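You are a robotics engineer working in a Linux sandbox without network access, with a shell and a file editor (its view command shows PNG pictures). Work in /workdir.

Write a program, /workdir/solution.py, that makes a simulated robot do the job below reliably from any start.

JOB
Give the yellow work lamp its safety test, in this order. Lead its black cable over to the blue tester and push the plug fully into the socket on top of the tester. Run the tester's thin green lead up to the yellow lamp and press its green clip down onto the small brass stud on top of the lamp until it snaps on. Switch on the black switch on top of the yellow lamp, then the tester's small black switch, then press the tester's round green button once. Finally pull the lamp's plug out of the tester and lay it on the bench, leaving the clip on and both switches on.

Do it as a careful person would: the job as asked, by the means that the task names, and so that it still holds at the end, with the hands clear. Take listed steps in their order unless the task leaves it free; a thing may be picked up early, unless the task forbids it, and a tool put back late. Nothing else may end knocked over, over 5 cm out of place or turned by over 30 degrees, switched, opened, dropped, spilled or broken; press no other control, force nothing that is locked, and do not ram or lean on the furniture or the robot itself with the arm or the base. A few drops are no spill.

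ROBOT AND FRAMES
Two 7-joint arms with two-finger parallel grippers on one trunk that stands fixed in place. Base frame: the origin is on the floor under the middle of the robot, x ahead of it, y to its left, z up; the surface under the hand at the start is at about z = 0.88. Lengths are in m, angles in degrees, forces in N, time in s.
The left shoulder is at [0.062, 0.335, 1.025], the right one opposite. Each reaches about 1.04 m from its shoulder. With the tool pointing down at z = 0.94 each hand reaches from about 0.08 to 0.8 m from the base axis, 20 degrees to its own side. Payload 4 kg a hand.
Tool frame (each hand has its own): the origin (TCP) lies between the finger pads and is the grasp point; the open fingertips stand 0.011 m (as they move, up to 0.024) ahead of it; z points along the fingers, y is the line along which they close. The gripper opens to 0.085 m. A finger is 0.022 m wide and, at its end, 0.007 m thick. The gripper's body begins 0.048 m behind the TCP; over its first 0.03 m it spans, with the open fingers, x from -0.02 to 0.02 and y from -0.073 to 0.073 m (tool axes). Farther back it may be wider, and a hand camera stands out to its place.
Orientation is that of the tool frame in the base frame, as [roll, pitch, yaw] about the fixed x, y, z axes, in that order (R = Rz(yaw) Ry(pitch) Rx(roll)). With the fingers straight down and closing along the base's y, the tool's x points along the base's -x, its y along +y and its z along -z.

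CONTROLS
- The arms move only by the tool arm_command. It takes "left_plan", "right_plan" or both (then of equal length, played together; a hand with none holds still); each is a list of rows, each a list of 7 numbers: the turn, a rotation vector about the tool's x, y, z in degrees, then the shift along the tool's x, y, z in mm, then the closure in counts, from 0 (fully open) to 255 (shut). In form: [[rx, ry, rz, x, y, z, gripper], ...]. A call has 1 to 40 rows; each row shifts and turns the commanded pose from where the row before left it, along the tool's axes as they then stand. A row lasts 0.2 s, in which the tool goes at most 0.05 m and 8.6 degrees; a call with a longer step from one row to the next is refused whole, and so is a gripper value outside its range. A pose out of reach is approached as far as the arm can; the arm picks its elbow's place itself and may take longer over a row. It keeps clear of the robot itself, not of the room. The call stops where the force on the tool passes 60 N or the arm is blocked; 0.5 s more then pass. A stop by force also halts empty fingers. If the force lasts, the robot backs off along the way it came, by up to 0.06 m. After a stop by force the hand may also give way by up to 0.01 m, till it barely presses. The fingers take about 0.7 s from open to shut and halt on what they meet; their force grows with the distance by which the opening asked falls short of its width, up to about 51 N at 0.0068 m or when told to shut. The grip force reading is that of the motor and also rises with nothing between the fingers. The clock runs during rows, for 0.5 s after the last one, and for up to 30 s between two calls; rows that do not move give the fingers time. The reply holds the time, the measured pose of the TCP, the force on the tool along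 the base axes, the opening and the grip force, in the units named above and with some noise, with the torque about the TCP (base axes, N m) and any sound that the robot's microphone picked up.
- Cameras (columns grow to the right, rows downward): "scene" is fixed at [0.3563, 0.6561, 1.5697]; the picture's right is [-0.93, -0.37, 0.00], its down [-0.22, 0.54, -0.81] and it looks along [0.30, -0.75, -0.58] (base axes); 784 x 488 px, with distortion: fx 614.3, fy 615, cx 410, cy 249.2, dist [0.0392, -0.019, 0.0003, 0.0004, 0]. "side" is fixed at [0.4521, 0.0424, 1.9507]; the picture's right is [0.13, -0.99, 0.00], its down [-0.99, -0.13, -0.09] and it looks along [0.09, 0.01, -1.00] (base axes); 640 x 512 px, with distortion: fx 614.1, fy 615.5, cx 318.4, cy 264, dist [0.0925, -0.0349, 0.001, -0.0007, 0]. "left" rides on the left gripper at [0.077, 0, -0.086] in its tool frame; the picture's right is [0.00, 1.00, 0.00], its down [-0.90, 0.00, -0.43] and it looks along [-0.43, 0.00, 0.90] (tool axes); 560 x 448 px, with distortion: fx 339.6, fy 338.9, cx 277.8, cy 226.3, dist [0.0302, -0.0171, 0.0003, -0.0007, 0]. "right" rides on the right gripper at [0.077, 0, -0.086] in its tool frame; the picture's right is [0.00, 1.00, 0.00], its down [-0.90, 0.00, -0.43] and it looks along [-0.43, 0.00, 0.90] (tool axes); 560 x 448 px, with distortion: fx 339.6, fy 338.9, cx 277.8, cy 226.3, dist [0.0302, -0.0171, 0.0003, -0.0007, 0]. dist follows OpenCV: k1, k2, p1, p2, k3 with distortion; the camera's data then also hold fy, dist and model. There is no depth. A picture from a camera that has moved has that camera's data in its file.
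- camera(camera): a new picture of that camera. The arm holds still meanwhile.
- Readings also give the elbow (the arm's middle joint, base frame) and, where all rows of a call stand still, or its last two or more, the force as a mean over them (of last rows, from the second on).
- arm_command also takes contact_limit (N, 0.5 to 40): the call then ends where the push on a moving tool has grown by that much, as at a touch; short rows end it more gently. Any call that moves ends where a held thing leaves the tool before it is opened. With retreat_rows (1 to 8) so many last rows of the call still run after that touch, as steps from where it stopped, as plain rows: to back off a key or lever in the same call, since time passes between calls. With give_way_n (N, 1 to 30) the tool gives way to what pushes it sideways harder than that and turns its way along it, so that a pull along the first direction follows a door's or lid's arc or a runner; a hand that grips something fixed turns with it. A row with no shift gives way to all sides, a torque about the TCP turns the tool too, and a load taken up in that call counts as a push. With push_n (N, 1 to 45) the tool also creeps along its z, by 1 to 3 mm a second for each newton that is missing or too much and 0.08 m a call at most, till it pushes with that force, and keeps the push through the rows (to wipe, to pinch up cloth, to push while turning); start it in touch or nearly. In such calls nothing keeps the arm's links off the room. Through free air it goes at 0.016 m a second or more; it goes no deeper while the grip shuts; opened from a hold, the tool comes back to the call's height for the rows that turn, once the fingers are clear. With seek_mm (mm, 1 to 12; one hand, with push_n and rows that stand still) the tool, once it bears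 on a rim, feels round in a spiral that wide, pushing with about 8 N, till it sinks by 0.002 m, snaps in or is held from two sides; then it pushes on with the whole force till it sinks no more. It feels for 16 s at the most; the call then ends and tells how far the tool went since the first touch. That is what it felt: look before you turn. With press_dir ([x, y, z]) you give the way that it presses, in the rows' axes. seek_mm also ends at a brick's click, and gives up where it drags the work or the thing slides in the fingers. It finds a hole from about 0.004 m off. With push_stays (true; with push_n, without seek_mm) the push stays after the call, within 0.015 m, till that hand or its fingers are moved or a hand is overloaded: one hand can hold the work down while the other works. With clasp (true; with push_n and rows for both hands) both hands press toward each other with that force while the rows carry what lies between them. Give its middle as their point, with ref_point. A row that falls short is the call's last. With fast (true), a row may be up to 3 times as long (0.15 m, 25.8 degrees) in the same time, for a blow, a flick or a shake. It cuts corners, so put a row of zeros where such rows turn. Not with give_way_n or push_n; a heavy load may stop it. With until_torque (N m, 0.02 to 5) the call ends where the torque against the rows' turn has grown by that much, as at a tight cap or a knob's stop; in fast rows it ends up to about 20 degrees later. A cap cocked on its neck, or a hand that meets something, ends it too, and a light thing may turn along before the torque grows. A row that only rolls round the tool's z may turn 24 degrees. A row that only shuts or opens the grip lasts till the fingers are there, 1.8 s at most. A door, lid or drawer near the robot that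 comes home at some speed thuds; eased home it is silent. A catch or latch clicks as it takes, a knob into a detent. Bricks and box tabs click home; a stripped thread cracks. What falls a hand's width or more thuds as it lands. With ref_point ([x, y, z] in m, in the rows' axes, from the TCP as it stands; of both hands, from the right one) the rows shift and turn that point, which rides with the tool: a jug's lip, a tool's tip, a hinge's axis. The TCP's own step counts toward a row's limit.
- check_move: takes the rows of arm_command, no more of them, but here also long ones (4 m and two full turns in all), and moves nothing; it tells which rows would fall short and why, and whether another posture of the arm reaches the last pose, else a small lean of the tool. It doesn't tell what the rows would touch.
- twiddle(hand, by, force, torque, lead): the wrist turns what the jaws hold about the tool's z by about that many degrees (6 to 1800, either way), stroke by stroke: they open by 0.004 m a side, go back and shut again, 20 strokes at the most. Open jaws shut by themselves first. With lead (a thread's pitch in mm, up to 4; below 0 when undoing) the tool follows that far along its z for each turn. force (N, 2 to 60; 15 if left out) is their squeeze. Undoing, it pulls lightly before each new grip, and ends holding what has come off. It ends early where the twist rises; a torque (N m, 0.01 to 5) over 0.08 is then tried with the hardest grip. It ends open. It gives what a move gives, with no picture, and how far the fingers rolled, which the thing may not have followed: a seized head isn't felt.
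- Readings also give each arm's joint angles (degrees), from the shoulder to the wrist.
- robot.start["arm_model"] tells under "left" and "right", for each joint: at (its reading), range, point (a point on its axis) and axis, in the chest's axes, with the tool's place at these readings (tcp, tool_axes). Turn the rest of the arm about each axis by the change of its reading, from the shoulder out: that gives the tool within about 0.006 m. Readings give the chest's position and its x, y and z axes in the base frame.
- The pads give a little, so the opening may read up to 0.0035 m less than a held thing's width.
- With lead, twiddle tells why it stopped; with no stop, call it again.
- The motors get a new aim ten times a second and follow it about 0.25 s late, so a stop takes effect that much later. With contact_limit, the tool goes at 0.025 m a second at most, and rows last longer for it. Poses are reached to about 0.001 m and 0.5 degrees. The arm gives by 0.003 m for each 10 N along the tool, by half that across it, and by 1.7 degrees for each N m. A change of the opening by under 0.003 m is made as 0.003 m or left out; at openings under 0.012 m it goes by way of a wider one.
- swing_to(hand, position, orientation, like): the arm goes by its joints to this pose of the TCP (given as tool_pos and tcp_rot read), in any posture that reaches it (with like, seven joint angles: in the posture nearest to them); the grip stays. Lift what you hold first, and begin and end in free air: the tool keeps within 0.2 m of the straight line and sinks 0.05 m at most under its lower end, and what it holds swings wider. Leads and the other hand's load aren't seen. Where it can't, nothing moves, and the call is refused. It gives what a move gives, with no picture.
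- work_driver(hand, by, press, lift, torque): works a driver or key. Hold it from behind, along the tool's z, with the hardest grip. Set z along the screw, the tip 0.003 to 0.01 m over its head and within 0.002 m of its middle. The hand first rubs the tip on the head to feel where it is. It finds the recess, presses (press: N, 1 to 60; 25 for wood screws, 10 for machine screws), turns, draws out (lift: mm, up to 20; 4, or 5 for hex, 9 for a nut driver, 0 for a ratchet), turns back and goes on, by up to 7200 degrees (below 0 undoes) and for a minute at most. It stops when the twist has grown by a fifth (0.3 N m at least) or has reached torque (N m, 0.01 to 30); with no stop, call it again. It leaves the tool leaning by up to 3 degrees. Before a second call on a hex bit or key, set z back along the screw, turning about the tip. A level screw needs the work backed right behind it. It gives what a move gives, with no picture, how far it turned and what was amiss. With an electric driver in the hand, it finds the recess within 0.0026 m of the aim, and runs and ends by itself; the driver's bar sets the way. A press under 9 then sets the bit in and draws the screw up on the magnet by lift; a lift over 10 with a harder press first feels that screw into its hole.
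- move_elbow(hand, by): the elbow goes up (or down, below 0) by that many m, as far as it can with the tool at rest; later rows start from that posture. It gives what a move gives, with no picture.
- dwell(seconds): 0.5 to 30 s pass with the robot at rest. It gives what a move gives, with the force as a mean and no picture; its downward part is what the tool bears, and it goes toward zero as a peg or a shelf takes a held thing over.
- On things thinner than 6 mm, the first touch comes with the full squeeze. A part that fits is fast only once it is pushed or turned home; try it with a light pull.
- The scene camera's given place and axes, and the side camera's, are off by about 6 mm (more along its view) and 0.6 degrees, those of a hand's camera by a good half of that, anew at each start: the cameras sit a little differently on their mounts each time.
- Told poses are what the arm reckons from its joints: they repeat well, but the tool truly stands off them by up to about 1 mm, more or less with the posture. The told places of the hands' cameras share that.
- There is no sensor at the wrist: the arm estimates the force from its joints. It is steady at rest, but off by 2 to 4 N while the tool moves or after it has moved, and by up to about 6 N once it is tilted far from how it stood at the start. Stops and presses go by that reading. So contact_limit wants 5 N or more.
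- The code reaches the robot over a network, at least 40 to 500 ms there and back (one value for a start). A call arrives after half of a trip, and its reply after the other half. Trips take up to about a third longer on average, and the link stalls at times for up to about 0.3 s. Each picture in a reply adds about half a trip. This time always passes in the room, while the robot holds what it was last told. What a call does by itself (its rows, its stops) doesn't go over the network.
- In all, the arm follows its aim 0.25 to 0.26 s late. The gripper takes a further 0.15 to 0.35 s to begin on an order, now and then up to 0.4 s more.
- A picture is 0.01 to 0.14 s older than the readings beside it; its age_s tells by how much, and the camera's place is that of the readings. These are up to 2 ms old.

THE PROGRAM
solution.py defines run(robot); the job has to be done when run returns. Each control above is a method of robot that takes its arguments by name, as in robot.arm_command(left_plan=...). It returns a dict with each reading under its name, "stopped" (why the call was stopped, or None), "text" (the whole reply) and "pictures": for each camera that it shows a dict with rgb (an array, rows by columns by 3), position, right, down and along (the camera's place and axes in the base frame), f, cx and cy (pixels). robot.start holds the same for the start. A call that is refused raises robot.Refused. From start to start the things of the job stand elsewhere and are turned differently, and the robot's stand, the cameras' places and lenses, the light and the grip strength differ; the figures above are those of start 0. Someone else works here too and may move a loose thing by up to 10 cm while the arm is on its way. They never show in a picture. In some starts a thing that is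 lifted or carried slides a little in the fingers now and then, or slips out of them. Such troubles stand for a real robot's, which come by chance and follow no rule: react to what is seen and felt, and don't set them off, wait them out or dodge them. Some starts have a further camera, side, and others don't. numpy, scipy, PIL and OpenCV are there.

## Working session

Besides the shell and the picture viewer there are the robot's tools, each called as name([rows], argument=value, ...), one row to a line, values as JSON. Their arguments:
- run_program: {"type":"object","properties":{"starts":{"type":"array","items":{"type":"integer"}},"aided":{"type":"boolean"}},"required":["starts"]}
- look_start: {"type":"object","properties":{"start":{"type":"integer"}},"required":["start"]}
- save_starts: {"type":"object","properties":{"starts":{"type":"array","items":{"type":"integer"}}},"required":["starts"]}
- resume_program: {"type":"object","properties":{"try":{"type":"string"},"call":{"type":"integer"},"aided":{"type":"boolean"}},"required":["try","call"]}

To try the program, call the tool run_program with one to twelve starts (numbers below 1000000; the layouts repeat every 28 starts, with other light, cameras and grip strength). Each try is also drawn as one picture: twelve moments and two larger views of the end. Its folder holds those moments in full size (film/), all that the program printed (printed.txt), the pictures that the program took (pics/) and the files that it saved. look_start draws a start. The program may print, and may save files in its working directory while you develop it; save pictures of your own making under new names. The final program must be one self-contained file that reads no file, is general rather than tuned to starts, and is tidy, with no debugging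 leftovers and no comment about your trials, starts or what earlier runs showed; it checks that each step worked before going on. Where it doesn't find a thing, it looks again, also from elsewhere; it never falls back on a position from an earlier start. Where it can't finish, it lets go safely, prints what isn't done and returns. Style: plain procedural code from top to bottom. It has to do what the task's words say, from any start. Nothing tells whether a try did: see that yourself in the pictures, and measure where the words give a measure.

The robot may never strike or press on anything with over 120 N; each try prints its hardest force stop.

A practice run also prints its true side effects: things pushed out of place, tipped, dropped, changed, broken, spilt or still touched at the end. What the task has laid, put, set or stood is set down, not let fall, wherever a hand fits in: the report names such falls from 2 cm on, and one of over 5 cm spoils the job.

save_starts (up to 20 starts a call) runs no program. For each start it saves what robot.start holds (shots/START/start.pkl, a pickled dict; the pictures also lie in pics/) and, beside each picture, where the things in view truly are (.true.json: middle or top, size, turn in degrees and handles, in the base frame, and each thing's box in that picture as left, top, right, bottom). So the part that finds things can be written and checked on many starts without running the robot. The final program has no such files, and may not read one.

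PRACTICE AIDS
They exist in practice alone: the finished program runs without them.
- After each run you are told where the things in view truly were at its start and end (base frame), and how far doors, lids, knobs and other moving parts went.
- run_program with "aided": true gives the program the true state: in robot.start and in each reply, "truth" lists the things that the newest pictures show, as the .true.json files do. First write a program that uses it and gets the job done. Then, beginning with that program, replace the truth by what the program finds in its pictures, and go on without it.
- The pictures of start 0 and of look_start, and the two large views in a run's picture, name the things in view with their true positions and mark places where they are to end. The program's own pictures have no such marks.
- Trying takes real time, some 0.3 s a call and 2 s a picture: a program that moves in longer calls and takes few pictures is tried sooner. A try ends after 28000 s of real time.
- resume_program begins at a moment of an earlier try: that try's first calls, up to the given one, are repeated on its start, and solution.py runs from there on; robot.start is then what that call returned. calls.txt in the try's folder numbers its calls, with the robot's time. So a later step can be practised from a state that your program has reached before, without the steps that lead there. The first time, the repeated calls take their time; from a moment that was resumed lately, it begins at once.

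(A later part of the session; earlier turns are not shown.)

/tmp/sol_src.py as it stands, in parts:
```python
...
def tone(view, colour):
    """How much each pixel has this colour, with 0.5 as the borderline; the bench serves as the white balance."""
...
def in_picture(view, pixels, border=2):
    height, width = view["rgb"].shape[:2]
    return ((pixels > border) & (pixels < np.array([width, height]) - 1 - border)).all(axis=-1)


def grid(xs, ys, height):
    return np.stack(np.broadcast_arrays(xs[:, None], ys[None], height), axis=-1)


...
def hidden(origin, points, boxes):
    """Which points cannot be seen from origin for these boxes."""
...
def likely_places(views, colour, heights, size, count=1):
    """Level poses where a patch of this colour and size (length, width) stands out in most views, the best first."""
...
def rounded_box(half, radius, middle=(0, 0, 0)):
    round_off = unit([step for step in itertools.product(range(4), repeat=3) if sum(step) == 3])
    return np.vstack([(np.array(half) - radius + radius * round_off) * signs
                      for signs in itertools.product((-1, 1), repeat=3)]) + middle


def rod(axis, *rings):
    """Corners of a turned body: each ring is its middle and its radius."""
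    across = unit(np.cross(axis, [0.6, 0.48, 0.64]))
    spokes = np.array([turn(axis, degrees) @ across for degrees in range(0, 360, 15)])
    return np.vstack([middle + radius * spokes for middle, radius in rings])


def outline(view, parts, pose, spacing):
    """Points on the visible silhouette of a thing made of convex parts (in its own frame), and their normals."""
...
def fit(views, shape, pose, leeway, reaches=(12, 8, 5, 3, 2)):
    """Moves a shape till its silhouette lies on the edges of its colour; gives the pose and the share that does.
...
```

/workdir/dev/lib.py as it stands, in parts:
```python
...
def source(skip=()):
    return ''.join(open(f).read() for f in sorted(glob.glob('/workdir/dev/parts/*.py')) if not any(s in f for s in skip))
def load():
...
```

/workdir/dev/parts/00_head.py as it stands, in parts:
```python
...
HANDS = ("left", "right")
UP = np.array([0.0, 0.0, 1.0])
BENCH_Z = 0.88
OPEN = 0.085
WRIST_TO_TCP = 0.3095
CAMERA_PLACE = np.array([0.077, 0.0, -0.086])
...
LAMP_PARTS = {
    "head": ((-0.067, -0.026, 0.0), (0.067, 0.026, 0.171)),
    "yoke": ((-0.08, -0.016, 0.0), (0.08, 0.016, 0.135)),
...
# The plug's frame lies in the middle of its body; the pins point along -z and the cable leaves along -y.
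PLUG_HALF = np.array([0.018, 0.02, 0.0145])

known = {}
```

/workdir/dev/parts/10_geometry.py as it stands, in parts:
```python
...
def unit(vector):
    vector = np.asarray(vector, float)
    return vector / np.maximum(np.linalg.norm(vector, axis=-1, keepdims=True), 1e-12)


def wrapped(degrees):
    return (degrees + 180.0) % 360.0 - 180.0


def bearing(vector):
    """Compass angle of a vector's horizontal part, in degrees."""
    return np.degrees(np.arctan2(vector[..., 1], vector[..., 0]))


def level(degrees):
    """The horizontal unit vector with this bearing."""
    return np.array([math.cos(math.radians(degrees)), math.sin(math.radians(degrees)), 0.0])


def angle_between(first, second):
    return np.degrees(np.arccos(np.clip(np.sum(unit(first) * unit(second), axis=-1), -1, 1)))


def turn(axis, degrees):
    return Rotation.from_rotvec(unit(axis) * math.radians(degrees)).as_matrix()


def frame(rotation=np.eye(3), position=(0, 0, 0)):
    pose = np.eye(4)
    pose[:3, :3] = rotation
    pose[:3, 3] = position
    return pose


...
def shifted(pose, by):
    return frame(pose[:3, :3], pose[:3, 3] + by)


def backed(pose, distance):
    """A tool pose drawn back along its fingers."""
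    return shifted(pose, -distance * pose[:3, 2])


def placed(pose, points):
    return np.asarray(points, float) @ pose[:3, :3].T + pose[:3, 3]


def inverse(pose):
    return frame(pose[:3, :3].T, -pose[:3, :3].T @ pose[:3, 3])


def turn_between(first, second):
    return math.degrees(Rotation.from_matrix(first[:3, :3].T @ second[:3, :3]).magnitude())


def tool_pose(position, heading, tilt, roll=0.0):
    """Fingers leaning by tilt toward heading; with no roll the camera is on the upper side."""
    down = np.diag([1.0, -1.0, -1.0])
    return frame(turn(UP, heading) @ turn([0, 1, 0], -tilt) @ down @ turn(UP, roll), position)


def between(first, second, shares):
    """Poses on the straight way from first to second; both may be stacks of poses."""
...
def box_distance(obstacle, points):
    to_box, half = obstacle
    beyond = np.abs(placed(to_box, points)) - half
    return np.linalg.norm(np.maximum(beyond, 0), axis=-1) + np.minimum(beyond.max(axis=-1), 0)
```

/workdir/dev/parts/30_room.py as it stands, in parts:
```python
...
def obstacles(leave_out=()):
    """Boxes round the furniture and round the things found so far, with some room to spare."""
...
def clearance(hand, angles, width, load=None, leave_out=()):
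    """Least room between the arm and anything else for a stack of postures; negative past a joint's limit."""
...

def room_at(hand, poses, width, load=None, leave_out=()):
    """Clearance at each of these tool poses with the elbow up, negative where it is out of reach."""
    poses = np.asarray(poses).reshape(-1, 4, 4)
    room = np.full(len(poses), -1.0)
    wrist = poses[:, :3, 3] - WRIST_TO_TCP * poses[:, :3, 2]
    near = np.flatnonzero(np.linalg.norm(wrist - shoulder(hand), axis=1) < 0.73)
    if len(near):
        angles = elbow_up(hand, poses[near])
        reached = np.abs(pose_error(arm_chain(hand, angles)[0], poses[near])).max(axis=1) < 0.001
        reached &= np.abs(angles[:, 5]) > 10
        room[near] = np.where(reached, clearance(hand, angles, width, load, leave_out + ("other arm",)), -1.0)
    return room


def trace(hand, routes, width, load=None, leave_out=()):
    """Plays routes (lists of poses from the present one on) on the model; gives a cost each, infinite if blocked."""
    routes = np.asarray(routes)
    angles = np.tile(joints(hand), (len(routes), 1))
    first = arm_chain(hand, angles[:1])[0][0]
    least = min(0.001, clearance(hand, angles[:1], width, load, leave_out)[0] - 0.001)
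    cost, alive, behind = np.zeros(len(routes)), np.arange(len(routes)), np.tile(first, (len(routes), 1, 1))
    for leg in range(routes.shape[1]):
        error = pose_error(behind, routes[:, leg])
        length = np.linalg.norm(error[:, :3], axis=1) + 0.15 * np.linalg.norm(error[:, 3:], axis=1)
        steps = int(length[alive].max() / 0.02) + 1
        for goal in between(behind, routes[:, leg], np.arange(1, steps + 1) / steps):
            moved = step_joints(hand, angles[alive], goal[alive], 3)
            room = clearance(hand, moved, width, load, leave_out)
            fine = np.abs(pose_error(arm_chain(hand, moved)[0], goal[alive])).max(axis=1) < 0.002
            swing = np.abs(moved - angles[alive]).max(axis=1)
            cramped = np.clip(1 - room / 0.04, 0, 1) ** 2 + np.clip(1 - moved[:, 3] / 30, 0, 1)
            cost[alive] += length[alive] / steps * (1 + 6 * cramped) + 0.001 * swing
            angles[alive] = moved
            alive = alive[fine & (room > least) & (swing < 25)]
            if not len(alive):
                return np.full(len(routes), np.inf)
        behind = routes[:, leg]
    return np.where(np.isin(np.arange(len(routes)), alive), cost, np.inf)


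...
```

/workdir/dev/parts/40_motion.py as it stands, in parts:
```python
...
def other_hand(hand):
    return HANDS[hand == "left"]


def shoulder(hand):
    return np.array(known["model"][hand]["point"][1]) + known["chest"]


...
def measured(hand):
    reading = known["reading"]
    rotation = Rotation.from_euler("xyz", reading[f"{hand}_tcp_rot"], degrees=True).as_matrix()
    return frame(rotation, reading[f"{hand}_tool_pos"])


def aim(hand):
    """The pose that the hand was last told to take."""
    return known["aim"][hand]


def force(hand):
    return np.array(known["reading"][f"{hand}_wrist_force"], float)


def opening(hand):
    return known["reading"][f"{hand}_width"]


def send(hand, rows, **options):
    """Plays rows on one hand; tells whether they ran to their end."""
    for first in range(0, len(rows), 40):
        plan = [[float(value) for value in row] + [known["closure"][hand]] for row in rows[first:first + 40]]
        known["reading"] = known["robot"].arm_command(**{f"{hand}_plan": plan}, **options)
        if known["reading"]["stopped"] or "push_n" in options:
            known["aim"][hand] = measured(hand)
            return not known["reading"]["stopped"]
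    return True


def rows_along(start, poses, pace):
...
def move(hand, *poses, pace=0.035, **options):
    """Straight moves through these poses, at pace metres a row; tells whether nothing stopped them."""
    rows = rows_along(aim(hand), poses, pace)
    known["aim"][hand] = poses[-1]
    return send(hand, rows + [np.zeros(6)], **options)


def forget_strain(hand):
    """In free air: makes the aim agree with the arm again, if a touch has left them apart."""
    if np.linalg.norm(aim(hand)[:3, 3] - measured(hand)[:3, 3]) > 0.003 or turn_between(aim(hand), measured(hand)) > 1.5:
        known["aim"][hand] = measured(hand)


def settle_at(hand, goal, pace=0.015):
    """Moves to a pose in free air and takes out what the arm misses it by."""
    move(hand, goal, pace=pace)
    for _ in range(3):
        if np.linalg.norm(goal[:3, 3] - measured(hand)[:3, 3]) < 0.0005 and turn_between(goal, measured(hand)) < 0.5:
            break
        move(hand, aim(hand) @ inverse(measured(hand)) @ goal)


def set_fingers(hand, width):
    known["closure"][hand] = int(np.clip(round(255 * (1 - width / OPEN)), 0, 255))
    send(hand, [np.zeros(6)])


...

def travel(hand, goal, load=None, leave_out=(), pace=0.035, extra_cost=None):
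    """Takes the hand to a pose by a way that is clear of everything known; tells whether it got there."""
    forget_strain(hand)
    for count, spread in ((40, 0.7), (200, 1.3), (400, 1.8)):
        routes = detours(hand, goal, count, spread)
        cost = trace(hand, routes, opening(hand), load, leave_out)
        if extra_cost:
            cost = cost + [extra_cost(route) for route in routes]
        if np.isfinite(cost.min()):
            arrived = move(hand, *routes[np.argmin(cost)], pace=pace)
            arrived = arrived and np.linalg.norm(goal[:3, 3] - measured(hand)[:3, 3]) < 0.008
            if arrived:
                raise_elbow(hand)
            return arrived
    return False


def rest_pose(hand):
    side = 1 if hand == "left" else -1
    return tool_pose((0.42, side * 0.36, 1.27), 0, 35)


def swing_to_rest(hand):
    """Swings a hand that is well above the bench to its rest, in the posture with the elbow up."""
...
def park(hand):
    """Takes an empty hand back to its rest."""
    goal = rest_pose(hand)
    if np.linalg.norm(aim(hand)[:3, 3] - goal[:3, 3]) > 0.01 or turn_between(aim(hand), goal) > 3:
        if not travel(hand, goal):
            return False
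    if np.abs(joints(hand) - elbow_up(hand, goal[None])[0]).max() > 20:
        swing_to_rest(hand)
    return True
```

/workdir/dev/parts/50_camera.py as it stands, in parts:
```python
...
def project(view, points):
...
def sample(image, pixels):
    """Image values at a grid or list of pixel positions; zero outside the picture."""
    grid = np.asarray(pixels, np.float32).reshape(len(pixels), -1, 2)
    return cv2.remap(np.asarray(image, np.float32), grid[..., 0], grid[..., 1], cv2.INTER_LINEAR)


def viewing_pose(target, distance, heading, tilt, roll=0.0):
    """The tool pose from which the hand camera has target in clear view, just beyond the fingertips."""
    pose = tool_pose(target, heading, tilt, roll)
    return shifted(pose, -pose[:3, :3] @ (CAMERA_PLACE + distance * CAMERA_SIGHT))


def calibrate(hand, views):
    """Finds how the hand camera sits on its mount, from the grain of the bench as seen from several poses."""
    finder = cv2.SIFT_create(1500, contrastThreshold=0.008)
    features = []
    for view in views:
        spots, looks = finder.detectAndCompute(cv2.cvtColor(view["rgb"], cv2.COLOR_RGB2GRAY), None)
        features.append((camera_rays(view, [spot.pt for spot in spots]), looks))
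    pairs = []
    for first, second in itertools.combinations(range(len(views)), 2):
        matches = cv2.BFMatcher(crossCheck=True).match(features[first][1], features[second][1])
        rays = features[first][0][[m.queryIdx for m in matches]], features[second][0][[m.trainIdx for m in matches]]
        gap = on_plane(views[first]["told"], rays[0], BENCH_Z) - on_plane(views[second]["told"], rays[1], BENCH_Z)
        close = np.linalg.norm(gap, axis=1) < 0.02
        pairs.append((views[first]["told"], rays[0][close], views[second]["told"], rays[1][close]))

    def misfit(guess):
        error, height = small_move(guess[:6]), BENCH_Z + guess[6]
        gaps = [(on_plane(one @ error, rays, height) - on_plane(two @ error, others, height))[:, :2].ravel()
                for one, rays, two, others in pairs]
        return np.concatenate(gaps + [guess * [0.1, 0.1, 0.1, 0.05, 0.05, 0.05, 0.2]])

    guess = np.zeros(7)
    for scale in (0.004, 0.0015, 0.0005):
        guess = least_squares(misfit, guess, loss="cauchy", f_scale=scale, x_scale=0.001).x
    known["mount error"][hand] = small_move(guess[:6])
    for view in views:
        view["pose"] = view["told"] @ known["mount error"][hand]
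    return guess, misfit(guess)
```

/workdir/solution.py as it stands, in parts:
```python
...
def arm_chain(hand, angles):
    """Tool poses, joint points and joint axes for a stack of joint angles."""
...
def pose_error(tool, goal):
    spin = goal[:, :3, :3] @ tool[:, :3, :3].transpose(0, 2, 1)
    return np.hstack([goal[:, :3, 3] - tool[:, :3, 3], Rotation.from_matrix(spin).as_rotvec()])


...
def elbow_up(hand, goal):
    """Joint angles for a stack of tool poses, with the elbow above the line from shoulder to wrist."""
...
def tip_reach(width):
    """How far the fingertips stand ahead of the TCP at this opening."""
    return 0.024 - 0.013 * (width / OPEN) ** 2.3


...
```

View /tmp/v/b.png

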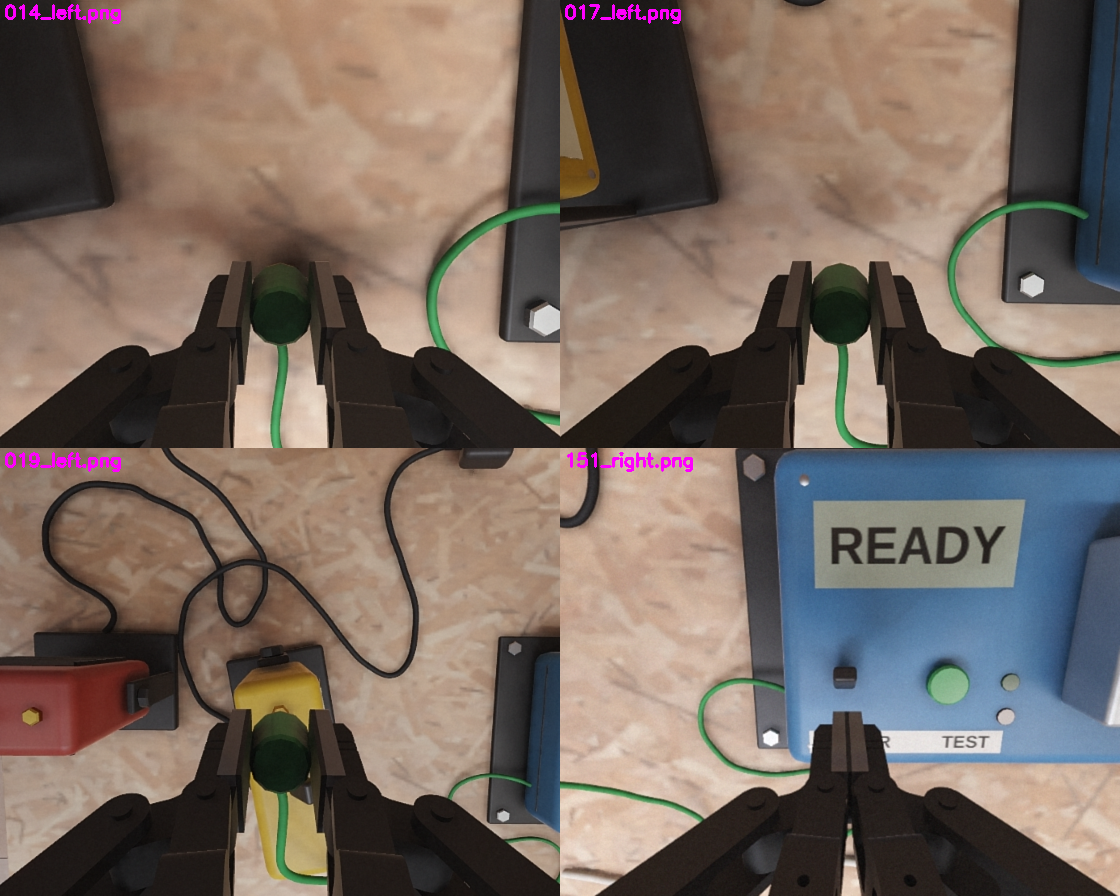

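```bash
cd /workdir; python3 - <<'E'
def sub(p,a,b):
    p='/workdir/dev/parts/'+p; s=open(p).read(); assert s.count(a)==1,(p,a,s.count(a)); open(p,'w').write(s.replace(a,b))
sub('10_geometry.py','return frame(pose[:3, :3], pose[:3, 3] + by)','return frame(position=by) @ pose')
sub('10_geometry.py','return shifted(pose, -distance * pose[:3, 2])','return pose @ frame(position=(0, 0, -distance))')
sub('10_geometry.py','''def turn_between(first, second):
    return math.degrees(Rotation.from_matrix(first[:3, :3].T @ second[:3, :3]).magnitude())
''','''def turn_between(first, second):
    trace = np.sum(first[..., :3, :3] * second[..., :3, :3], axis=(-2, -1))
    return np.degrees(np.arccos(np.clip((trace - 1) / 2, -1, 1)))


def distance_between(first, second):
    return np.linalg.norm(first[..., :3, 3] - second[..., :3, 3], axis=-1)
''')
sub('00_head.py','''"head": ((-0.067, -0.026, 0.0), (0.067, 0.026, 0.171)),''','''"head": ((-0.061, -0.026, 0.0), (0.061, 0.026, 0.17)),''')
sub('00_head.py','''PLUG_HALF = np.array([0.018, 0.02, 0.0145])
''','''PLUG_HALF = np.array([0.0177, 0.0197, 0.0134])
PIN_TIPS = np.array([[-0.0095, 0, -0.031], [0.0095, 0, -0.031]])

# Places in the frames of the tester and of the lamp.
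SOCKET = np.array([0.0, 0.0, 0.097])
PLUG_HOME = np.array([0.0, 0.0, 0.112])
BUTTON = np.array([-0.03, 0.105, 0.068])
TESTER_PIVOT = np.array([-0.03, 0.16, 0.061])
LEAD_START = np.array([-0.05, 0.21, 0.03])
LAMP_PIVOT = np.array([0.0, 0.0, 0.171])
STUD = np.array([0.04, 0.0, 0.172])
CLIP_HOME = np.array([0.04, 0.0, 0.191])

# Poses of the left hand for a look over the whole bench (position, heading, tilt); the right hand mirrors them.
SURVEY = (((0.45, 0.23, 1.19), 80, 15), ((0.45, 0.2, 1.21), 0, 10),
          ((0.5, 0.19, 1.25), -30, 35), ((0.45, 0.25, 1.27), -10, 52))
''')
p='/workdir/dev/parts/30_room.py'; s=open(p).read()
a=s.index('def room_at'); b=s.index('def trace')
s=s[:a]+'''def awkwardness(hand, poses, width, load=None, leave_out=()):
    """A cost for each of these tool poses with the elbow up; infinite where it is blocked or out of reach."""
    cost = np.full(len(poses), np.inf)
    wrist = poses[:, :3, 3] - WRIST_TO_TCP * poses[:, :3, 2]
    near = np.flatnonzero((np.linalg.norm(wrist - shoulder(hand), axis=1) < 0.725) & (poses[:, 2, 2] < 0.05))
    if len(near):
        angles = elbow_up(hand, poses[near])
        room = clearance(hand, angles, width, load, leave_out)
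        fine = np.abs(pose_error(arm_chain(hand, angles)[0], poses[near])).max(axis=1) < 0.001
        fine &= (np.abs(angles[:, 5]) > 12) & (room > 0.001)
        strains = [1 - room / 0.025, 1.5 - angles[:, 3] / 35, 1.5 - np.abs(angles[:, 5]) / 25,
                   np.abs(angles[:, 4]) / 60 - 0.7, np.abs(angles[:, 6]) / 60 - 1.7]
        cost[near[fine]] = (np.maximum(strains, 0) ** 2).sum(axis=0)[fine]
    return cost


'''+s[b:]
open(p,'w').write(s)
sub('40_motion.py','''def send(hand, rows, **options):
    """Plays rows on one hand; tells whether they ran to their end."""
    for first in range(0, len(rows), 40):
        plan = [[float(value) for value in row] + [known["closure"][hand]] for row in rows[first:first + 40]]
        known["reading"] = known["robot"].arm_command(**{f"{hand}_plan": plan}, **options)
''','''def heard(sound):
    return any(line.startswith("heard") and sound in line for line in known["reading"]["text"].splitlines())


def plan_of(hand, rows):
    return {f"{hand}_plan": [[float(value) for value in row] + [known["closure"][hand]] for row in rows]}


def send(hand, rows, **options):
    """Plays rows on one hand; tells whether they ran to their end."""
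    for first in range(0, len(rows), 40):
        known["reading"] = known["robot"].arm_command(**plan_of(hand, rows[first:first + 40]), **options)
''')
sub('40_motion.py','''def forget_strain(hand):
    """In free air: makes the aim agree with the arm again, if a touch has left them apart."""
    if np.linalg.norm(aim(hand)[:3, 3] - measured(hand)[:3, 3]) > 0.003 or turn_between(aim(hand), measured(hand)) > 1.5:
''','''def move_both(goals):
    """Straight moves of both hands at once, well above the bench."""
    rows = {hand: rows_along(aim(hand), [goals[hand]], 0.04) for hand in HANDS}
    count = max(map(len, rows.values())) + 1
    plans = [plan_of(hand, rows[hand] + [np.zeros(6)] * (count - len(rows[hand]))) for hand in HANDS]
    known["reading"] = known["robot"].arm_command(**plans[0], **plans[1])
    known["aim"] = {hand: measured(hand) if known["reading"]["stopped"] else goals[hand] for hand in HANDS}


def forget_strain(hand):
    """In free air: makes the aim agree with the arm again, if a touch has left them apart."""
    if distance_between(aim(hand), measured(hand)) > 0.003 or turn_between(aim(hand), measured(hand)) > 1.5:
''')
sub('40_motion.py','''        if np.linalg.norm(goal[:3, 3] - measured(hand)[:3, 3]) < 0.0005 and turn_between(goal, measured(hand)) < 0.5:''','''        if distance_between(goal, measured(hand)) < 0.0007 and turn_between(goal, measured(hand)) < 0.7:''')
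sub('40_motion.py','''def set_fingers(hand, width):
    known["closure"][hand] = int(np.clip(round(255 * (1 - width / OPEN)), 0, 255))
    send(hand, [np.zeros(6)])
''','''def want_fingers(hand, width):
    """Sets the opening that the next rows ask for."""
    known["closure"][hand] = int(np.clip(round(255 * (1 - width / OPEN)), 0, 255))


def set_fingers(hand, width):
    want_fingers(hand, width)
    send(hand, [np.zeros(6)])


def press(hand, push, rows=7, **options):
    """Pushes straight down with this force."""
    down = -aim(hand)[2, :3]
    send(hand, [np.zeros(6)] * rows, push_n=push, press_dir=down.tolist(), **options)
''')
sub('40_motion.py','''def travel(hand, goal, load=None, leave_out=(), pace=0.035, extra_cost=None):
    """Takes the hand to a pose by a way that is clear of everything known; tells whether it got there."""
    forget_strain(hand)
''','''def travel(hand, goal, load=None, leave_out=(), pace=0.04, extra_cost=None):
    """Takes the hand to a pose by a way that is clear of everything known; tells whether it got there."""
    forget_strain(hand)
    width = max(opening(hand), OPEN * (1 - known["closure"][hand] / 255))
''')
sub('40_motion.py','trace(hand, routes, opening(hand), load, leave_out)','trace(hand, routes, width, load, leave_out)')
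sub('40_motion.py','''arrived = arrived and np.linalg.norm(goal[:3, 3] - measured(hand)[:3, 3]) < 0.008''','''arrived = arrived and distance_between(goal, measured(hand)) < 0.008''')
sub('40_motion.py','''    if np.linalg.norm(aim(hand)[:3, 3] - goal[:3, 3]) > 0.01 or turn_between(aim(hand), goal) > 3:
        if not travel(hand, goal):
            return False
''','''    if (distance_between(aim(hand), goal) > 0.01 or turn_between(aim(hand), goal) > 3) and not travel(hand, goal):
        return False
''')
sub('50_camera.py','''    return guess, misfit(guess)
''','')
sub('40_motion.py','''def rest_pose(hand):
    side = 1 if hand == "left" else -1
    return tool_pose((0.42, side * 0.36, 1.27), 0, 35)
''','''def mirrored(hand, position, heading, tilt):
    """A pose of the left hand, or its mirror image for the right one."""
    side = 1 if hand == "left" else -1
    return tool_pose(np.array(position) * [1, side, 1], side * heading, tilt)


def rest_pose(hand):
    return mirrored(hand, (0.42, 0.36, 1.27), 0, 35)
''')
E
cat > dev/parts/60_find.py <<'E'


# ---------------------------------------------------------------- finding the things

# A shape is its colour, its convex parts, and the height in its own frame under which its outline is not used.
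SHAPES = {
    "tester": ("blue", [rounded_box((0.0835, 0.132, 0.03), 0.0095, (0, 0.0685, 0.0304))], 0.045),
    "lamp": ("yellow", [rounded_box((0.06, 0.025, 0.03), 0.008, (0, 0, 0.1397))], 0.155),
    "switch": ("black", [rounded_box((0.0057, 0.0037, 0.01), 0.0016, (0, 0, 0.01))], -1),
    "plug": ("black", [rounded_box(PLUG_HALF, 0.006),
                       rod((0, 1, 0), ((0, -0.019, 0.001), 0.0054), ((0, -0.034, 0.001), 0.0054))], -1),
    "clip": ("green", [rod(UP, ((0, 0, -0.012), 0.0113), ((0, 0, 0.0144), 0.01), ((0, 0, 0.017), 0.008)),
                       rod((0, 1, 0), ((0, -0.01, -0.0103), 0.0037), ((0, -0.02, -0.0103), 0.0037))], -1),
}
ON_BENCH = (0.01, 0.01, 0.0002, 0.1, 0.1, 6)


def survey(shift=0.0):
    """Both hands look over the bench from several poses, and so do the fixed cameras."""
    for hand in HANDS:
        want_fingers(hand, OPEN)
        if not park(hand):
            return
    views = [take_picture(camera) for camera in known["fixed cameras"]]
    for position, heading, tilt in SURVEY:
        move_both({hand: mirrored(hand, np.array(position) + [shift, 0, 0], heading, tilt) for hand in HANDS})
        views += [take_picture(hand) for hand in HANDS]
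    move_both({hand: rest_pose(hand) for hand in HANDS})
    for hand in HANDS:
        if hand not in known["mount error"]:
            calibrate(hand, [view for view in views if view["camera"] == hand])
    known["survey"] = views
    find_lamp(views)
    for place in likely_places(views, "red", [BENCH_Z + 0.165], (0.116, 0.048)):
        known["other lamp"] = shifted(place, -0.165 * UP)


def patch(view, image, middle, radius):
    """An image's values on a level square round a point, with their places and distances from it."""
    steps = np.arange(-radius, radius, 0.0004)
    points = grid(middle[0] + steps, middle[1] + steps, middle[2])
    pixels = project(view, points)
    clear = in_picture(view, pixels).all() and not hidden(view["pose"][:3, 3], middle, view["screens"])
    return sample(image, pixels), points, np.linalg.norm(points - middle, axis=-1) if clear else None


def find_tester():
    """Places the tester by the outline of its case and then by the two holes of its socket."""
    views = [view for view in known["survey"] if view["camera"] in HANDS]
    for place in likely_places(known["survey"], "blue", [BENCH_Z + 0.06], (0.26, 0.16)):
        for yaw in (-90, 90):
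            pose = place @ frame(turn(UP, yaw)) @ frame(position=(0, -0.0685, -0.06))
            pose, share = fit(views, SHAPES["tester"], pose, ON_BENCH)
            middles = []
            for view in views:
                black, points, away = patch(view, tone(view, "black"), placed(pose, SOCKET), 0.018)
                if away is not None:
                    holes = np.clip(black + 0.3, 0, 1) * (away < 0.018)
                    if 100 < holes.sum() < 500:
                        middles.append(np.average(points.reshape(-1, 3), axis=0, weights=holes.ravel()))
            if share > 0.3 and len(middles) >= 2:
                known["tester"] = frame(pose[:3, :3], np.median(middles, axis=0) - SOCKET)
                return True
    return False


def stud_contrast(views, lamp):
    """How much darker than the lamp's top the pictures are where the stud ought to be."""
    contrasts = [0.0]
    for view in views:
        bright, _, away = patch(view, view["rgb"][..., :2].sum(axis=-1), placed(lamp, STUD), 0.016)
        if away is not None:
            contrasts.append(1 - bright[away < 0.004].mean() / np.median(bright[(away > 0.013) & (away < 0.016)]))
    return sum(contrasts)


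def find_lamp(views):
    near = [view for view in views if view["camera"] in HANDS]
    for place in likely_places(views, "yellow", [BENCH_Z + 0.165], (0.116, 0.048)):
        pose, share = fit(near, SHAPES["lamp"], shifted(place, -0.165 * UP), ON_BENCH, (25, 16, 12, 8, 5, 3, 2))
        if share > 0.3:
            known["lamp"] = max((pose, pose @ frame(turn(UP, 180))), key=lambda side: stud_contrast(near, side))
            return True
    return False


def look_at(hand, target, distance, wish, load=None, leave_out=(), unseen=()):
    """A picture of target from a free pose; wish gives a cost for the direction from target to the camera."""
    poses = np.array([viewing_pose(target, distance, heading, tilt)
                      for heading in range(-135, 136, 15) for tilt in range(10, 81, 10)])
    cameras = poses[:, :3, :3] @ CAMERA_PLACE + poses[:, :3, 3]
    cost = awkwardness(hand, poses, OPEN if load is None else opening(hand), load, leave_out) + wish(unit(cameras - target))
    cost += distance_between(poses, aim(hand)) + turn_between(poses, aim(hand)) / 150
    rim = target + 0.02 * np.array([level(degrees) for degrees in range(0, 360, 60)])
    screens = obstacles(leave_out + unseen)
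    for index in np.flatnonzero(np.isfinite(cost)):
        cost[index] += 4 * hidden(cameras[index], rim, screens).mean()
    for index in np.argsort(cost)[:3]:
        if np.isfinite(cost[index]) and travel(hand, poses[index], load, leave_out):
            return take_picture(hand)
    return None


def from_above(directions):
    return (angle_between(directions, UP) / 25) ** 2


def nearer_hand(target):
    return min(HANDS, key=lambda hand: np.linalg.norm(target - shoulder(hand)))


def check_lamp(hand, load=None, leave_out=()):
    """Looks at the lamp from above and places it anew, wherever it now stands."""
    for _ in range(3):
        before = known["lamp"]
        view = look_at(hand, placed(before, LAMP_PIVOT), 0.22, from_above, load, leave_out, ("lamp switch", "clip"))
        if view is None:
            return None
        pose, share = fit([view], SHAPES["lamp"], before, ON_BENCH, (25, 12, 8, 5, 3, 2))
        if share > 0.5 and distance_between(pose, before) < 0.02:
            known["lamp"] = pose
            return view
        find_lamp([view]) or find_lamp([view] + [take_picture(camera) for camera in known["fixed cameras"] + [other_hand(hand)]])
    return None


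def resting_poses(name, position):
    """Ways in which the plug or the clip may lie here, each with a handicap for how seldom it does."""
    if name == "plug":
        leans = [(turn((1, 0, 0), tilt), 0.0) for tilt in (0, 20, 40, 70, -25, -70)]
        leans += [(turn((0, 1, 0), roll), 0.03) for roll in (-90, 90)]
    else:
        leans = [(np.eye(3), 0.0)] + [(turn((0, 1, 0), 90) @ turn(UP, roll), 0.03) for roll in range(0, 360, 60)]
    return [(frame(turn(UP, yaw) @ lean, position), handicap) for lean, handicap in leans for yaw in range(0, 360, 20)]


def contrast(views, shape, pose):
    """A rough measure of how well a shape covers its colour and no more."""
    colour, parts, _ = shape
    total = 0.0
    for view in views:
        points, normals = outline(view, parts, pose, 4.0)
        if len(points):
            pixels = project(view, placed(pose, points))[:, None] + np.array([-4, 4])[:, None] * normals[:, None]
            inside, outside = np.clip(sample(tone(view, colour), pixels), 0, 1).mean(axis=0)
            total += inside - 0.5 * outside
    return total


def pose_in(views, name, position):
    """The pose of the plug or the clip near a position, and the share of its outline that fits."""
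    shape = SHAPES[name]
    ball = (shape[0], [rounded_box(np.full(3, 0.0205 if name == "plug" else 0.013), 0.0205 if name == "plug" else 0.013)], -1)
    middle = fit(views, ball, frame(position=position), (0.01, 0.01, 0.01, 0, 0, 0), (24, 16, 12))[0][:3, 3]
    guesses = sorted(resting_poses(name, middle), key=lambda guess: guess[1] - contrast(views, shape, guess[0]))
    fits = [fit(views, shape, pose, (0.005, 0.005, 0.005, 12, 8, 12)) + (handicap,) for pose, handicap in guesses[:10]]
    pose, share, _ = max(fits, key=lambda entry: entry[1] - entry[2])
    if name == "plug":
        lowest = [placed(side, np.vstack([PIN_TIPS, *shape[1]]))[:, 2].min() for side in (pose, pose @ frame(turn((0, 1, 0), 180)))]
        if lowest[0] < BENCH_Z - 0.005 or abs(lowest[1] - BENCH_Z) < abs(lowest[0] - BENCH_Z) - 0.006:
            pose = pose @ frame(turn((0, 1, 0), 180))
    return pose, share


def find_loose(name):
    """Finds the plug or the clip in the views of the whole bench and then places it from two close views."""
    colour, size = SHAPES[name][0], 0.036 if name == "plug" else 0.022
    known.pop(name, None)
    heights = BENCH_Z + np.array([0.018, 0.032, 0.08])
    for shift in (None, 0.0, 0.05):
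        if shift is not None:
            survey(shift)
        places = [place[:3, 3] for place in likely_places(known["survey"], colour, heights, (size, size), 4)]
        for place in [place for place in places if np.linalg.norm(place - placed(known["tester"], BUTTON)) > 0.03][:2]:
            hand = nearer_hand(place)
            want_fingers(hand, OPEN)
            park(other_hand(hand))
            first = look_at(hand, place, 0.2, from_above)
            if first is None:
                continue
            sight = first["pose"][:3, 3] - place
            second = look_at(hand, place, 0.2, lambda ways: (np.maximum(45 - angle_between(ways, sight), 0) / 12) ** 2)
            views = [view for view in (first, second) if view]
            for near in likely_places(views, colour, heights, (size, size), 2):
                pose, share = pose_in(views, name, near[:3, 3])
                if share > 0.5 and np.linalg.norm(pose[:3, 3] - placed(known["tester"], BUTTON)) > 0.03:
                    known[name] = pose
                    return True
    return False


def switch_is_on(view, pivot):
    off, on = (fit([view], SHAPES["switch"], pivot @ frame(turn((1, 0, 0), lean)), (0.001,) * 3 + (2,) * 3, (4, 2))[1]
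               for lean in (30, -30))
    return on > max(off, 0.2)
E
cat > dev/parts/70_carry.py <<'E'


# ---------------------------------------------------------------- picking up and carrying

# The opening for coming in, and balls that cover the thing, in its own frame.
JAWS = {"plug": 0.062, "clip": 0.042}
BULK = {"plug": np.array([[0, 0, -0.004, 0.028]]), "clip": np.array([[0, 0, -0.004, 0.013], [0, 0, 0.006, 0.013]])}


def grip_pose(middle, around, lean, depth, width):
    """A tool pose from above a thing, closing along its y turned by around; the fingertips pass middle by depth."""
    rotation = turn(UP, around) @ turn((0, 1, 0), -lean) @ np.diag([1.0, -1.0, -1.0])
    return backed(frame(rotation, middle), tip_reach(width) - depth)


def grips_for(name):
    """Tool poses in the thing's own frame that hold it well, and a cost for each."""
    grips = []
    for lean in range(-70, 71, 10):
        depth = (0.0112 - 0.011 * abs(math.sin(math.radians(lean)))) / math.cos(math.radians(lean))
        cost = ((lean - 15) / 50) ** 2
        if name == "clip":
            grips += [(grip_pose((0, 0, 0.006), around, lean, depth, 0.023), cost) for around in range(0, 360, 20)]
        else:
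            grips += [(grip_pose((0, 0, 0), around, lean, depth, 0.036), cost) for around in (90, 270)]
            if abs(lean) >= 40:
                grips += [(grip_pose((0, 0, 0), around, lean, -0.0075, 0.04), cost + 4) for around in (0, 180)]
    return np.array([grip for grip, _ in grips]), np.array([cost for _, cost in grips])


def load_of(name, hold):
    return np.c_[placed(hold, BULK[name][:, :3]), BULK[name][:, 3]]


def cost_of_placing(hand, name, poses):
    leave_out = (name, "other arm")
    width = JAWS[name] - 0.012
    return awkwardness(hand, shifted(poses, 0.004 * UP), width, None, leave_out) + awkwardness(hand, backed(poses, 0.05), width, None, leave_out) / 2


def plan_carry(name, goals):
    """Hands and grips with which a thing can be taken to one of the goals (each a pose and a cost), the best first."""
    grips, grip_costs = grips_for(name)
    picks, plans = known[name] @ grips, []
    for hand in HANDS:
        costs = grip_costs + sum(awkwardness(hand, backed(picks, back), JAWS[name], None, (name, "other arm")) for back in (0, 0.055)) / 2
        usable = np.argsort(costs)[:min(40, np.isfinite(costs).sum())]
        if len(usable):
            places = np.array([goal @ grips[usable] for goal, _ in goals])
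            onward = cost_of_placing(hand, name, places.reshape(-1, 4, 4)).reshape(len(goals), -1)
            onward += np.array([cost for _, cost in goals])[:, None] + (turn_between(places, picks[usable]) / 120) ** 2
            plans += [(total, hand, grip) for total, grip in zip(costs[usable] + onward.min(axis=0), grips[usable]) if np.isfinite(total)]
    return [plan[1:] for plan in sorted(plans, key=lambda plan: plan[0])]


def best_goal(hand, name, goals):
    """The goal that suits the way in which the hand holds the thing, or None."""
    places = np.array([goal @ inverse(known["hold"]) for goal, _ in goals])
    costs = cost_of_placing(hand, name, places) + [cost for _, cost in goals] + (turn_between(places, aim(hand)) / 120) ** 2
    return goals[np.argmin(costs)][0] if np.isfinite(costs.min()) else None


def holds(hand):
    return known["closure"][hand] == 255 and opening(hand) > 0.012


def let_go(hand, width):
    """Opens the fingers and draws them back."""
    set_fingers(hand, width)
    forget_strain(hand)
    move(hand, backed(aim(hand), 0.02), shifted(backed(aim(hand), 0.045), 0.015 * UP), pace=0.015)


def take_hold(name, goals):
    """Grips the plug or the clip where it was last seen, fit for one of the goals; gives the hand, or None."""
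    for hand, grip in plan_carry(name, goals)[:4]:
        want_fingers(hand, JAWS[name])
        if distance_between(aim(other_hand(hand)), known[name]) < 0.35:
            park(other_hand(hand))
        if not travel(hand, backed(known[name] @ grip, 0.055)):
            continue
        pose, share = fit([take_picture(hand)], SHAPES[name], known[name], (0.002, 0.002, 0.001, 1, 1, 2), (14, 8, 5, 3, 2))
        if share < 0.35:
            return None
        goal = pose @ grip
        if move(hand, backed(goal, 0.035), goal, pace=0.005, contact_limit=12):
            set_fingers(hand, 0)
            if abs(opening(hand) - (0.038 if name == "plug" else 0.023)) < 0.005:
                known["hold"] = inverse(grip)
                del known[name]
                return hand
        let_go(hand, JAWS[name])
        return None
    return None


def check_hold(hand, name, views):
    """Measures how the thing sits in the fingers, from views of this very moment."""
    pose, share = fit(views, SHAPES[name], measured(hand) @ known["hold"], (0.004, 0.004, 0.004, 5, 5, 5), (24, 16, 10, 6, 3, 2))
    if share > 0.3:
        known["hold"] = inverse(measured(hand)) @ pose
    return share > 0.3


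def held_pose(hand):
    return measured(hand) @ known["hold"]


def carry(hand, name, goal):
    """Takes the held thing to a pose, keeping it low; tells whether it is there and still held."""
    def height(route):
        return 3 * max(0, route[:, 2, 3].max() - max(route[-1, 2, 3], aim(hand)[2, 3]))

    return travel(hand, goal @ inverse(known["hold"]), load_of(name, known["hold"]), pace=0.025, extra_cost=height) and holds(hand)


def bench_goals(name):
    """Upright poses on free parts of the bench behind and beside the tester, each with a cost."""
    goals = []
    for x, y in itertools.product((-0.1, 0.0, 0.15, 0.2), (0.11, 0.17, 0.23, 0.29)):
        spot = placed(known["tester"], (x, y, 0.031 if name == "plug" else 0.017))
        room = min(box_distance(obstacle, spot) for obstacle in obstacles(("bench", name)))
        if room > 0.045:
            cost = 8 * math.hypot(x - 0.16, y - 0.15) + 20 * max(0, 0.08 - room)
            goals += [(frame(turn(UP, yaw), spot), cost + (wrapped(yaw - 135) / 120) ** 2) for yaw in range(0, 360, 45)]
    return goals


def lay_down(hand, name):
    """Sets the held thing down on the bench and lets go of it."""
    goal = best_goal(hand, name, bench_goals(name))
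    if goal is None or not carry(hand, name, shifted(goal, 0.02 * UP)):
        return False
    move(hand, shifted(aim(hand), -0.04 * UP), pace=0.003, contact_limit=6)
    known[name], was_held = held_pose(hand), holds(hand)
    let_go(hand, JAWS[name])
    return was_held
E
cat > dev/parts/80_steps.py <<'E'


# ---------------------------------------------------------------- the steps of the test

def socket_goals():
    """The plug's two poses in the socket; its cable had better leave toward the wall."""
    return [(known["tester"] @ frame(turn(UP, yaw), PLUG_HOME), cost) for yaw, cost in ((90, 0), (-90, 4))]


def lead_round_lamp(hand, goal):
    """Where the lamp is in the way, takes the plug past it on the side that does not wind the cable round it."""
    lamp = known["lamp"][:3, 3]
    here, there = bearing(held_pose(hand)[:3, 3] - lamp), bearing(goal[:3, 3] - lamp)
    wound, sweep = wrapped(here - bearing(known["lamp"][:3, 1])), wrapped(there - here)
    if abs(wound + sweep) > 230:
        sweep -= math.copysign(360, sweep)
    if abs(sweep) < 110:
        return True
    halfway = [frame(pose[:3, :3], lamp + reach * level(here + sweep / 2) + rise * UP)
               for pose in between(held_pose(hand), goal, (0, 0.25, 0.5, 0.75, 1))
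               for reach in (0.09, 0.11, 0.14) for rise in (0.09, 0.13, 0.17, 0.21, 0.24)]
    tools = np.array(halfway) @ inverse(known["hold"])
    costs = awkwardness(hand, tools, opening(hand), load_of("plug", known["hold"]))
    costs += [5 * pose[2, 3] - 10 * math.dist(pose[:2, 3], lamp[:2]) for pose in halfway]
    return not np.isfinite(costs.min()) or carry(hand, "plug", halfway[np.argmin(costs)])


def above_home(pose):
    return pose[2, 3] - placed(known["tester"], PLUG_HOME)[2]


def push_plug_home(hand):
    """Pushes the held plug down into the socket, feeling for the holes if its pins stand on the face."""
    move(hand, shifted(aim(hand), -(above_home(held_pose(hand)) + 0.004) * UP), pace=0.002, contact_limit=8)
    if above_home(held_pose(hand)) > 0.013:
        press(hand, 15, seek_mm=6)
    if above_home(held_pose(hand)) > 0.013:
        return False
    for push in (25, 45):
        press(hand, push)
        if above_home(held_pose(hand)) < 0.001:
            break
    press(hand, 2, rows=5)
    known["plug"] = held_pose(hand)
    let_go(hand, JAWS["plug"] - 0.008)
    return True


def insert_plug(hand):
    """Takes the held plug to the socket, lines it up with the help of the other hand's camera and pushes it in."""
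    move(hand, shifted(aim(hand), 0.04 * UP), pace=0.012)
    goal = best_goal(hand, "plug", socket_goals())
    if goal is None or not holds(hand) or not lead_round_lamp(hand, goal):
        return False
    for _ in range(2):
        if not carry(hand, "plug", shifted(goal, 0.04 * UP)):
            return False
        closing = measured(hand)[:3, 1]
        side = look_at(other_hand(hand), held_pose(hand)[:3, 3], 0.24, lambda ways: 5 * (1 - np.abs(ways @ closing)))
        check_hold(hand, "plug", [view for view in (take_picture(hand), side) if view])
        settle_at(hand, shifted(goal, 0.021 * UP) @ inverse(known["hold"]))
        if not holds(hand):
            return False
        if push_plug_home(hand):
            return True
        move(hand, shifted(aim(hand), 0.03 * UP), pace=0.01)
    return False


def plug_is_home():
    """Looks at the plug in the socket with both hands' cameras, from where they are."""
    pose, share = fit([take_picture(hand) for hand in HANDS], SHAPES["plug"], known["plug"], (0.003, 0.003, 0.006, 4, 4, 4), (16, 10, 6, 3, 2))
    if share < 0.35:
        del known["plug"]
        return False
    known["plug"] = pose
    return distance_between(pose, socket_goals()[0][0]) < 0.003 and above_home(pose) < 0.0015


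def plug_in():
    for _ in range(6):
        in_socket = "plug" in known and distance_between(known["plug"], socket_goals()[0][0]) < 0.014
        if not in_socket and not find_loose("plug"):
            return False
        hand = take_hold("plug", [(known["plug"], 0)] if in_socket else socket_goals())
        if hand is None:
            known.pop("plug", None)
        elif push_plug_home(hand) if in_socket else insert_plug(hand):
            if plug_is_home():
                return True
        elif not (holds(hand) and lay_down(hand, "plug")):
            let_go(hand, OPEN)
            survey()
    return False


def stud_goals():
    """The clip's poses on the stud; its lead had better leave toward the tester and clear of the switch."""
    home = placed(known["lamp"], CLIP_HOME)
    to_tester, to_switch = bearing(placed(known["tester"], LEAD_START) - home), bearing(-known["lamp"][:3, 0])
    return [(frame(turn(UP, lead + 90), home), (wrapped(lead - to_tester) / 100) ** 2 + 2 * (abs(wrapped(lead - to_switch)) < 50))
            for lead in range(0, 360, 20)]


def snap_clip(hand):
    """Takes the held clip to the stud and presses till it snaps."""
    move(hand, shifted(aim(hand), 0.04 * UP), pace=0.012)
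    for _ in range(3):
        view = holds(hand) and check_lamp(hand, load_of("clip", known["hold"]))
        goal = best_goal(hand, "clip", stud_goals()) if view and holds(hand) else None
        if goal is None or not carry(hand, "clip", shifted(goal, 0.02 * UP)):
            return False
        check_hold(hand, "clip", [take_picture(hand)])
        settle_at(hand, shifted(goal, 0.008 * UP) @ inverse(known["hold"]))
        move(hand, shifted(aim(hand), -0.02 * UP), pace=0.002, contact_limit=6)
        snapped = heard("snap")
        for push, options in ((18, {}), (30, {}), (30, {"seek_mm": 4}), (45, {})):
            if not snapped and holds(hand) and abs(held_pose(hand)[2, 3] - goal[2, 3]) < 0.012:
                press(hand, push, **options)
                snapped = heard("snap")
        if force(hand)[2] > 8:
            press(hand, 2, rows=5)
        if snapped:
            known["clip"] = goal
            let_go(hand, JAWS["clip"] - 0.004)
            return True
        move(hand, shifted(aim(hand), 0.03 * UP), pace=0.01)
    return False


def clip_is_on(view):
    pose, share = fit([view], SHAPES["clip"], known["clip"], (0.002, 0.002, 0.002, 2, 2, 20), (12, 8, 5, 3, 2))
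    return share > 0.3 and distance_between(pose, known["clip"]) < 0.005


def clip_on():
    for _ in range(5):
        if not find_loose("clip"):
            return False
        hand = take_hold("clip", stud_goals())
        if hand is None:
            continue
        if snap_clip(hand):
            if clip_is_on(take_picture(hand)):
                return True
        elif not (holds(hand) and lay_down(hand, "clip")):
            let_go(hand, OPEN)
        survey()
    return False


def pivot_of(name):
    """The frame at a switch's pivot: the lever turns about x, and toward y for on."""
    if name == "lamp":
        return known["lamp"] @ frame(position=LAMP_PIVOT)
    return known["tester"] @ frame(turn(UP, -90), TESTER_PIVOT)


def switch_strokes():
    """Ways to grip a lever and turn it over, as tool poses in its pivot's frame, and a cost for each."""
    corners = [(x, y, tip_reach(0.02)) for x in (-0.011, 0.011) for y in (-0.019, 0.019)]
    leans = np.array([frame(turn((1, 0, 0), lean)) for lean in (30, 15, 0, -15)])
    strokes, costs = [], []
    for around, lean in itertools.product(range(0, 360, 15), range(-70, 71, 10)):
        for height in np.arange(0.012, 0.0211, 0.001):
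            stroke = leans @ grip_pose((0, 0, height), around, lean, 0.007, 0.01)
            if min(placed(pose, corners)[:, 2].min() for pose in stroke) > 0.001:
                strokes.append([backed(stroke[0], 0.04), *stroke, backed(stroke[-1], 0.04)])
                costs.append(100 * height + abs(math.sin(math.radians(2 * around))) / 2)
                break
    return np.array(strokes), np.array(costs)


def turn_lever(hand, name, stroke):
    """Grips the lever and turns it about its pivot, which neither pushes nor tips what it sits on."""
    want_fingers(hand, 0.022)
    if not travel(hand, pivot_of(name) @ stroke[0]):
        return False
    if name == "lamp":
        pose, share = fit([take_picture(hand)], SHAPES["lamp"], known["lamp"], (0.002, 0.002, 0.0002, 0.1, 0.1, 1))
        if share < 0.3:
            return False
        known["lamp"] = pose
    poses = pivot_of(name) @ stroke
    if not np.isfinite(trace(hand, [poses[1:]], 0.022, None, (f"{name} switch", "lamp head", "tester"))[0]):
        return False
    if move(hand, poses[1], pace=0.005, contact_limit=8):
        set_fingers(hand, 0)
        if 0.005 < opening(hand) < 0.02:
            move(hand, *poses[2:5], pace=0.015)
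        set_fingers(hand, 0.022)
    clicked = heard("click")
    forget_strain(hand)
    move(hand, backed(aim(hand), 0.04), pace=0.015)
    return switch_is_on(take_picture(hand), pivot_of(name)) or clicked


def switch_on(name):
    strokes, stroke_costs = switch_strokes()
    tried = {hand: np.zeros(len(strokes)) for hand in HANDS}
    for attempt in range(5):
        if attempt and name == "lamp":
            view = check_lamp(nearer_hand(known["lamp"][:3, 3]))
            known["clip"] = frame(known["clip"][:3, :3], placed(known["lamp"], CLIP_HOME))
            if view and switch_is_on(view, pivot_of(name)):
                return True
        poses = pivot_of(name) @ strokes
        costs = {}
        for hand in HANDS:
            cost = awkwardness(hand, poses.reshape(-1, 4, 4), 0.022, None, (f"{name} switch", "lamp head" if name == "lamp" else "tester", "other arm"))
            costs[hand] = cost.reshape(len(poses), -1).mean(axis=1) + stroke_costs + tried[hand]
            costs[hand] += distance_between(poses[:, 0], aim(hand)) + turn_between(poses[:, 0], aim(hand)) / 200
        hand = min(HANDS, key=lambda hand: costs[hand].min())
        best = np.argmin(costs[hand])
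        if not np.isfinite(costs[hand][best]):
            return False
        park(other_hand(hand))
        if turn_lever(hand, name, strokes[best]):
            return True
        tried[hand] += 2 * (turn_between(strokes[:, 1], strokes[best, 1]) < 25)
    return False


def press_button():
    top = placed(known["tester"], BUTTON)
    poses = np.array([backed(tool_pose(top, heading, tilt), tip_reach(0)) for heading in range(-90, 91, 15) for tilt in (0, 10, 20)])
    choices = []
    for hand in HANDS:
        costs = awkwardness(hand, poses, 0.0, None, ("button", "tester", "other arm")) + angle_between(poses[:, :3, 2], -UP) / 20
        costs += distance_between(poses, aim(hand)) + turn_between(poses, aim(hand)) / 200
        choices += [(cost, hand, pose) for cost, pose in zip(costs, poses) if np.isfinite(cost)]
    for _, hand, pose in sorted(choices, key=lambda choice: choice[0])[:4]:
        park(other_hand(hand))
        want_fingers(hand, 0)
        if travel(hand, shifted(pose, 0.02 * UP)):
            move(hand, shifted(pose, -0.02 * UP), pace=0.003, contact_limit=10)
            if pose[2, 3] - measured(hand)[2, 3] < 0.0035:
                press(hand, 30)
            pressed = pose[2, 3] - measured(hand)[2, 3] > 0.0025
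            move(hand, shifted(aim(hand), 0.07 * UP), pace=0.02)
            take_picture(hand)
            return pressed
    return False


def unplug():
    for _ in range(4):
        if "plug" not in known and not find_loose("plug"):
            return False
        in_socket = distance_between(known["plug"], socket_goals()[0][0]) < 0.02
        if not in_socket and known["plug"][2, 3] < BENCH_Z + 0.036:
            return True
        hand = take_hold("plug", bench_goals("plug"))
        if hand is None:
            known.pop("plug", None)
            continue
        move(hand, shifted(aim(hand), 0.06 * UP), pace=0.006)
        if holds(hand):
            check_hold(hand, "plug", [take_picture(hand)])
            if lay_down(hand, "plug"):
                return True
        let_go(hand, OPEN)
        survey()
    return False
E
cat > dev/parts/99_run.py <<'E'


def get_ready():
    for hand in HANDS:
        if measured(hand)[2, 3] < 1.2:
            move(hand, shifted(measured(hand), 0.07 * UP))
        swing_to_rest(hand)
    for shift in (0.0, 0.05, -0.05):
        survey(shift)
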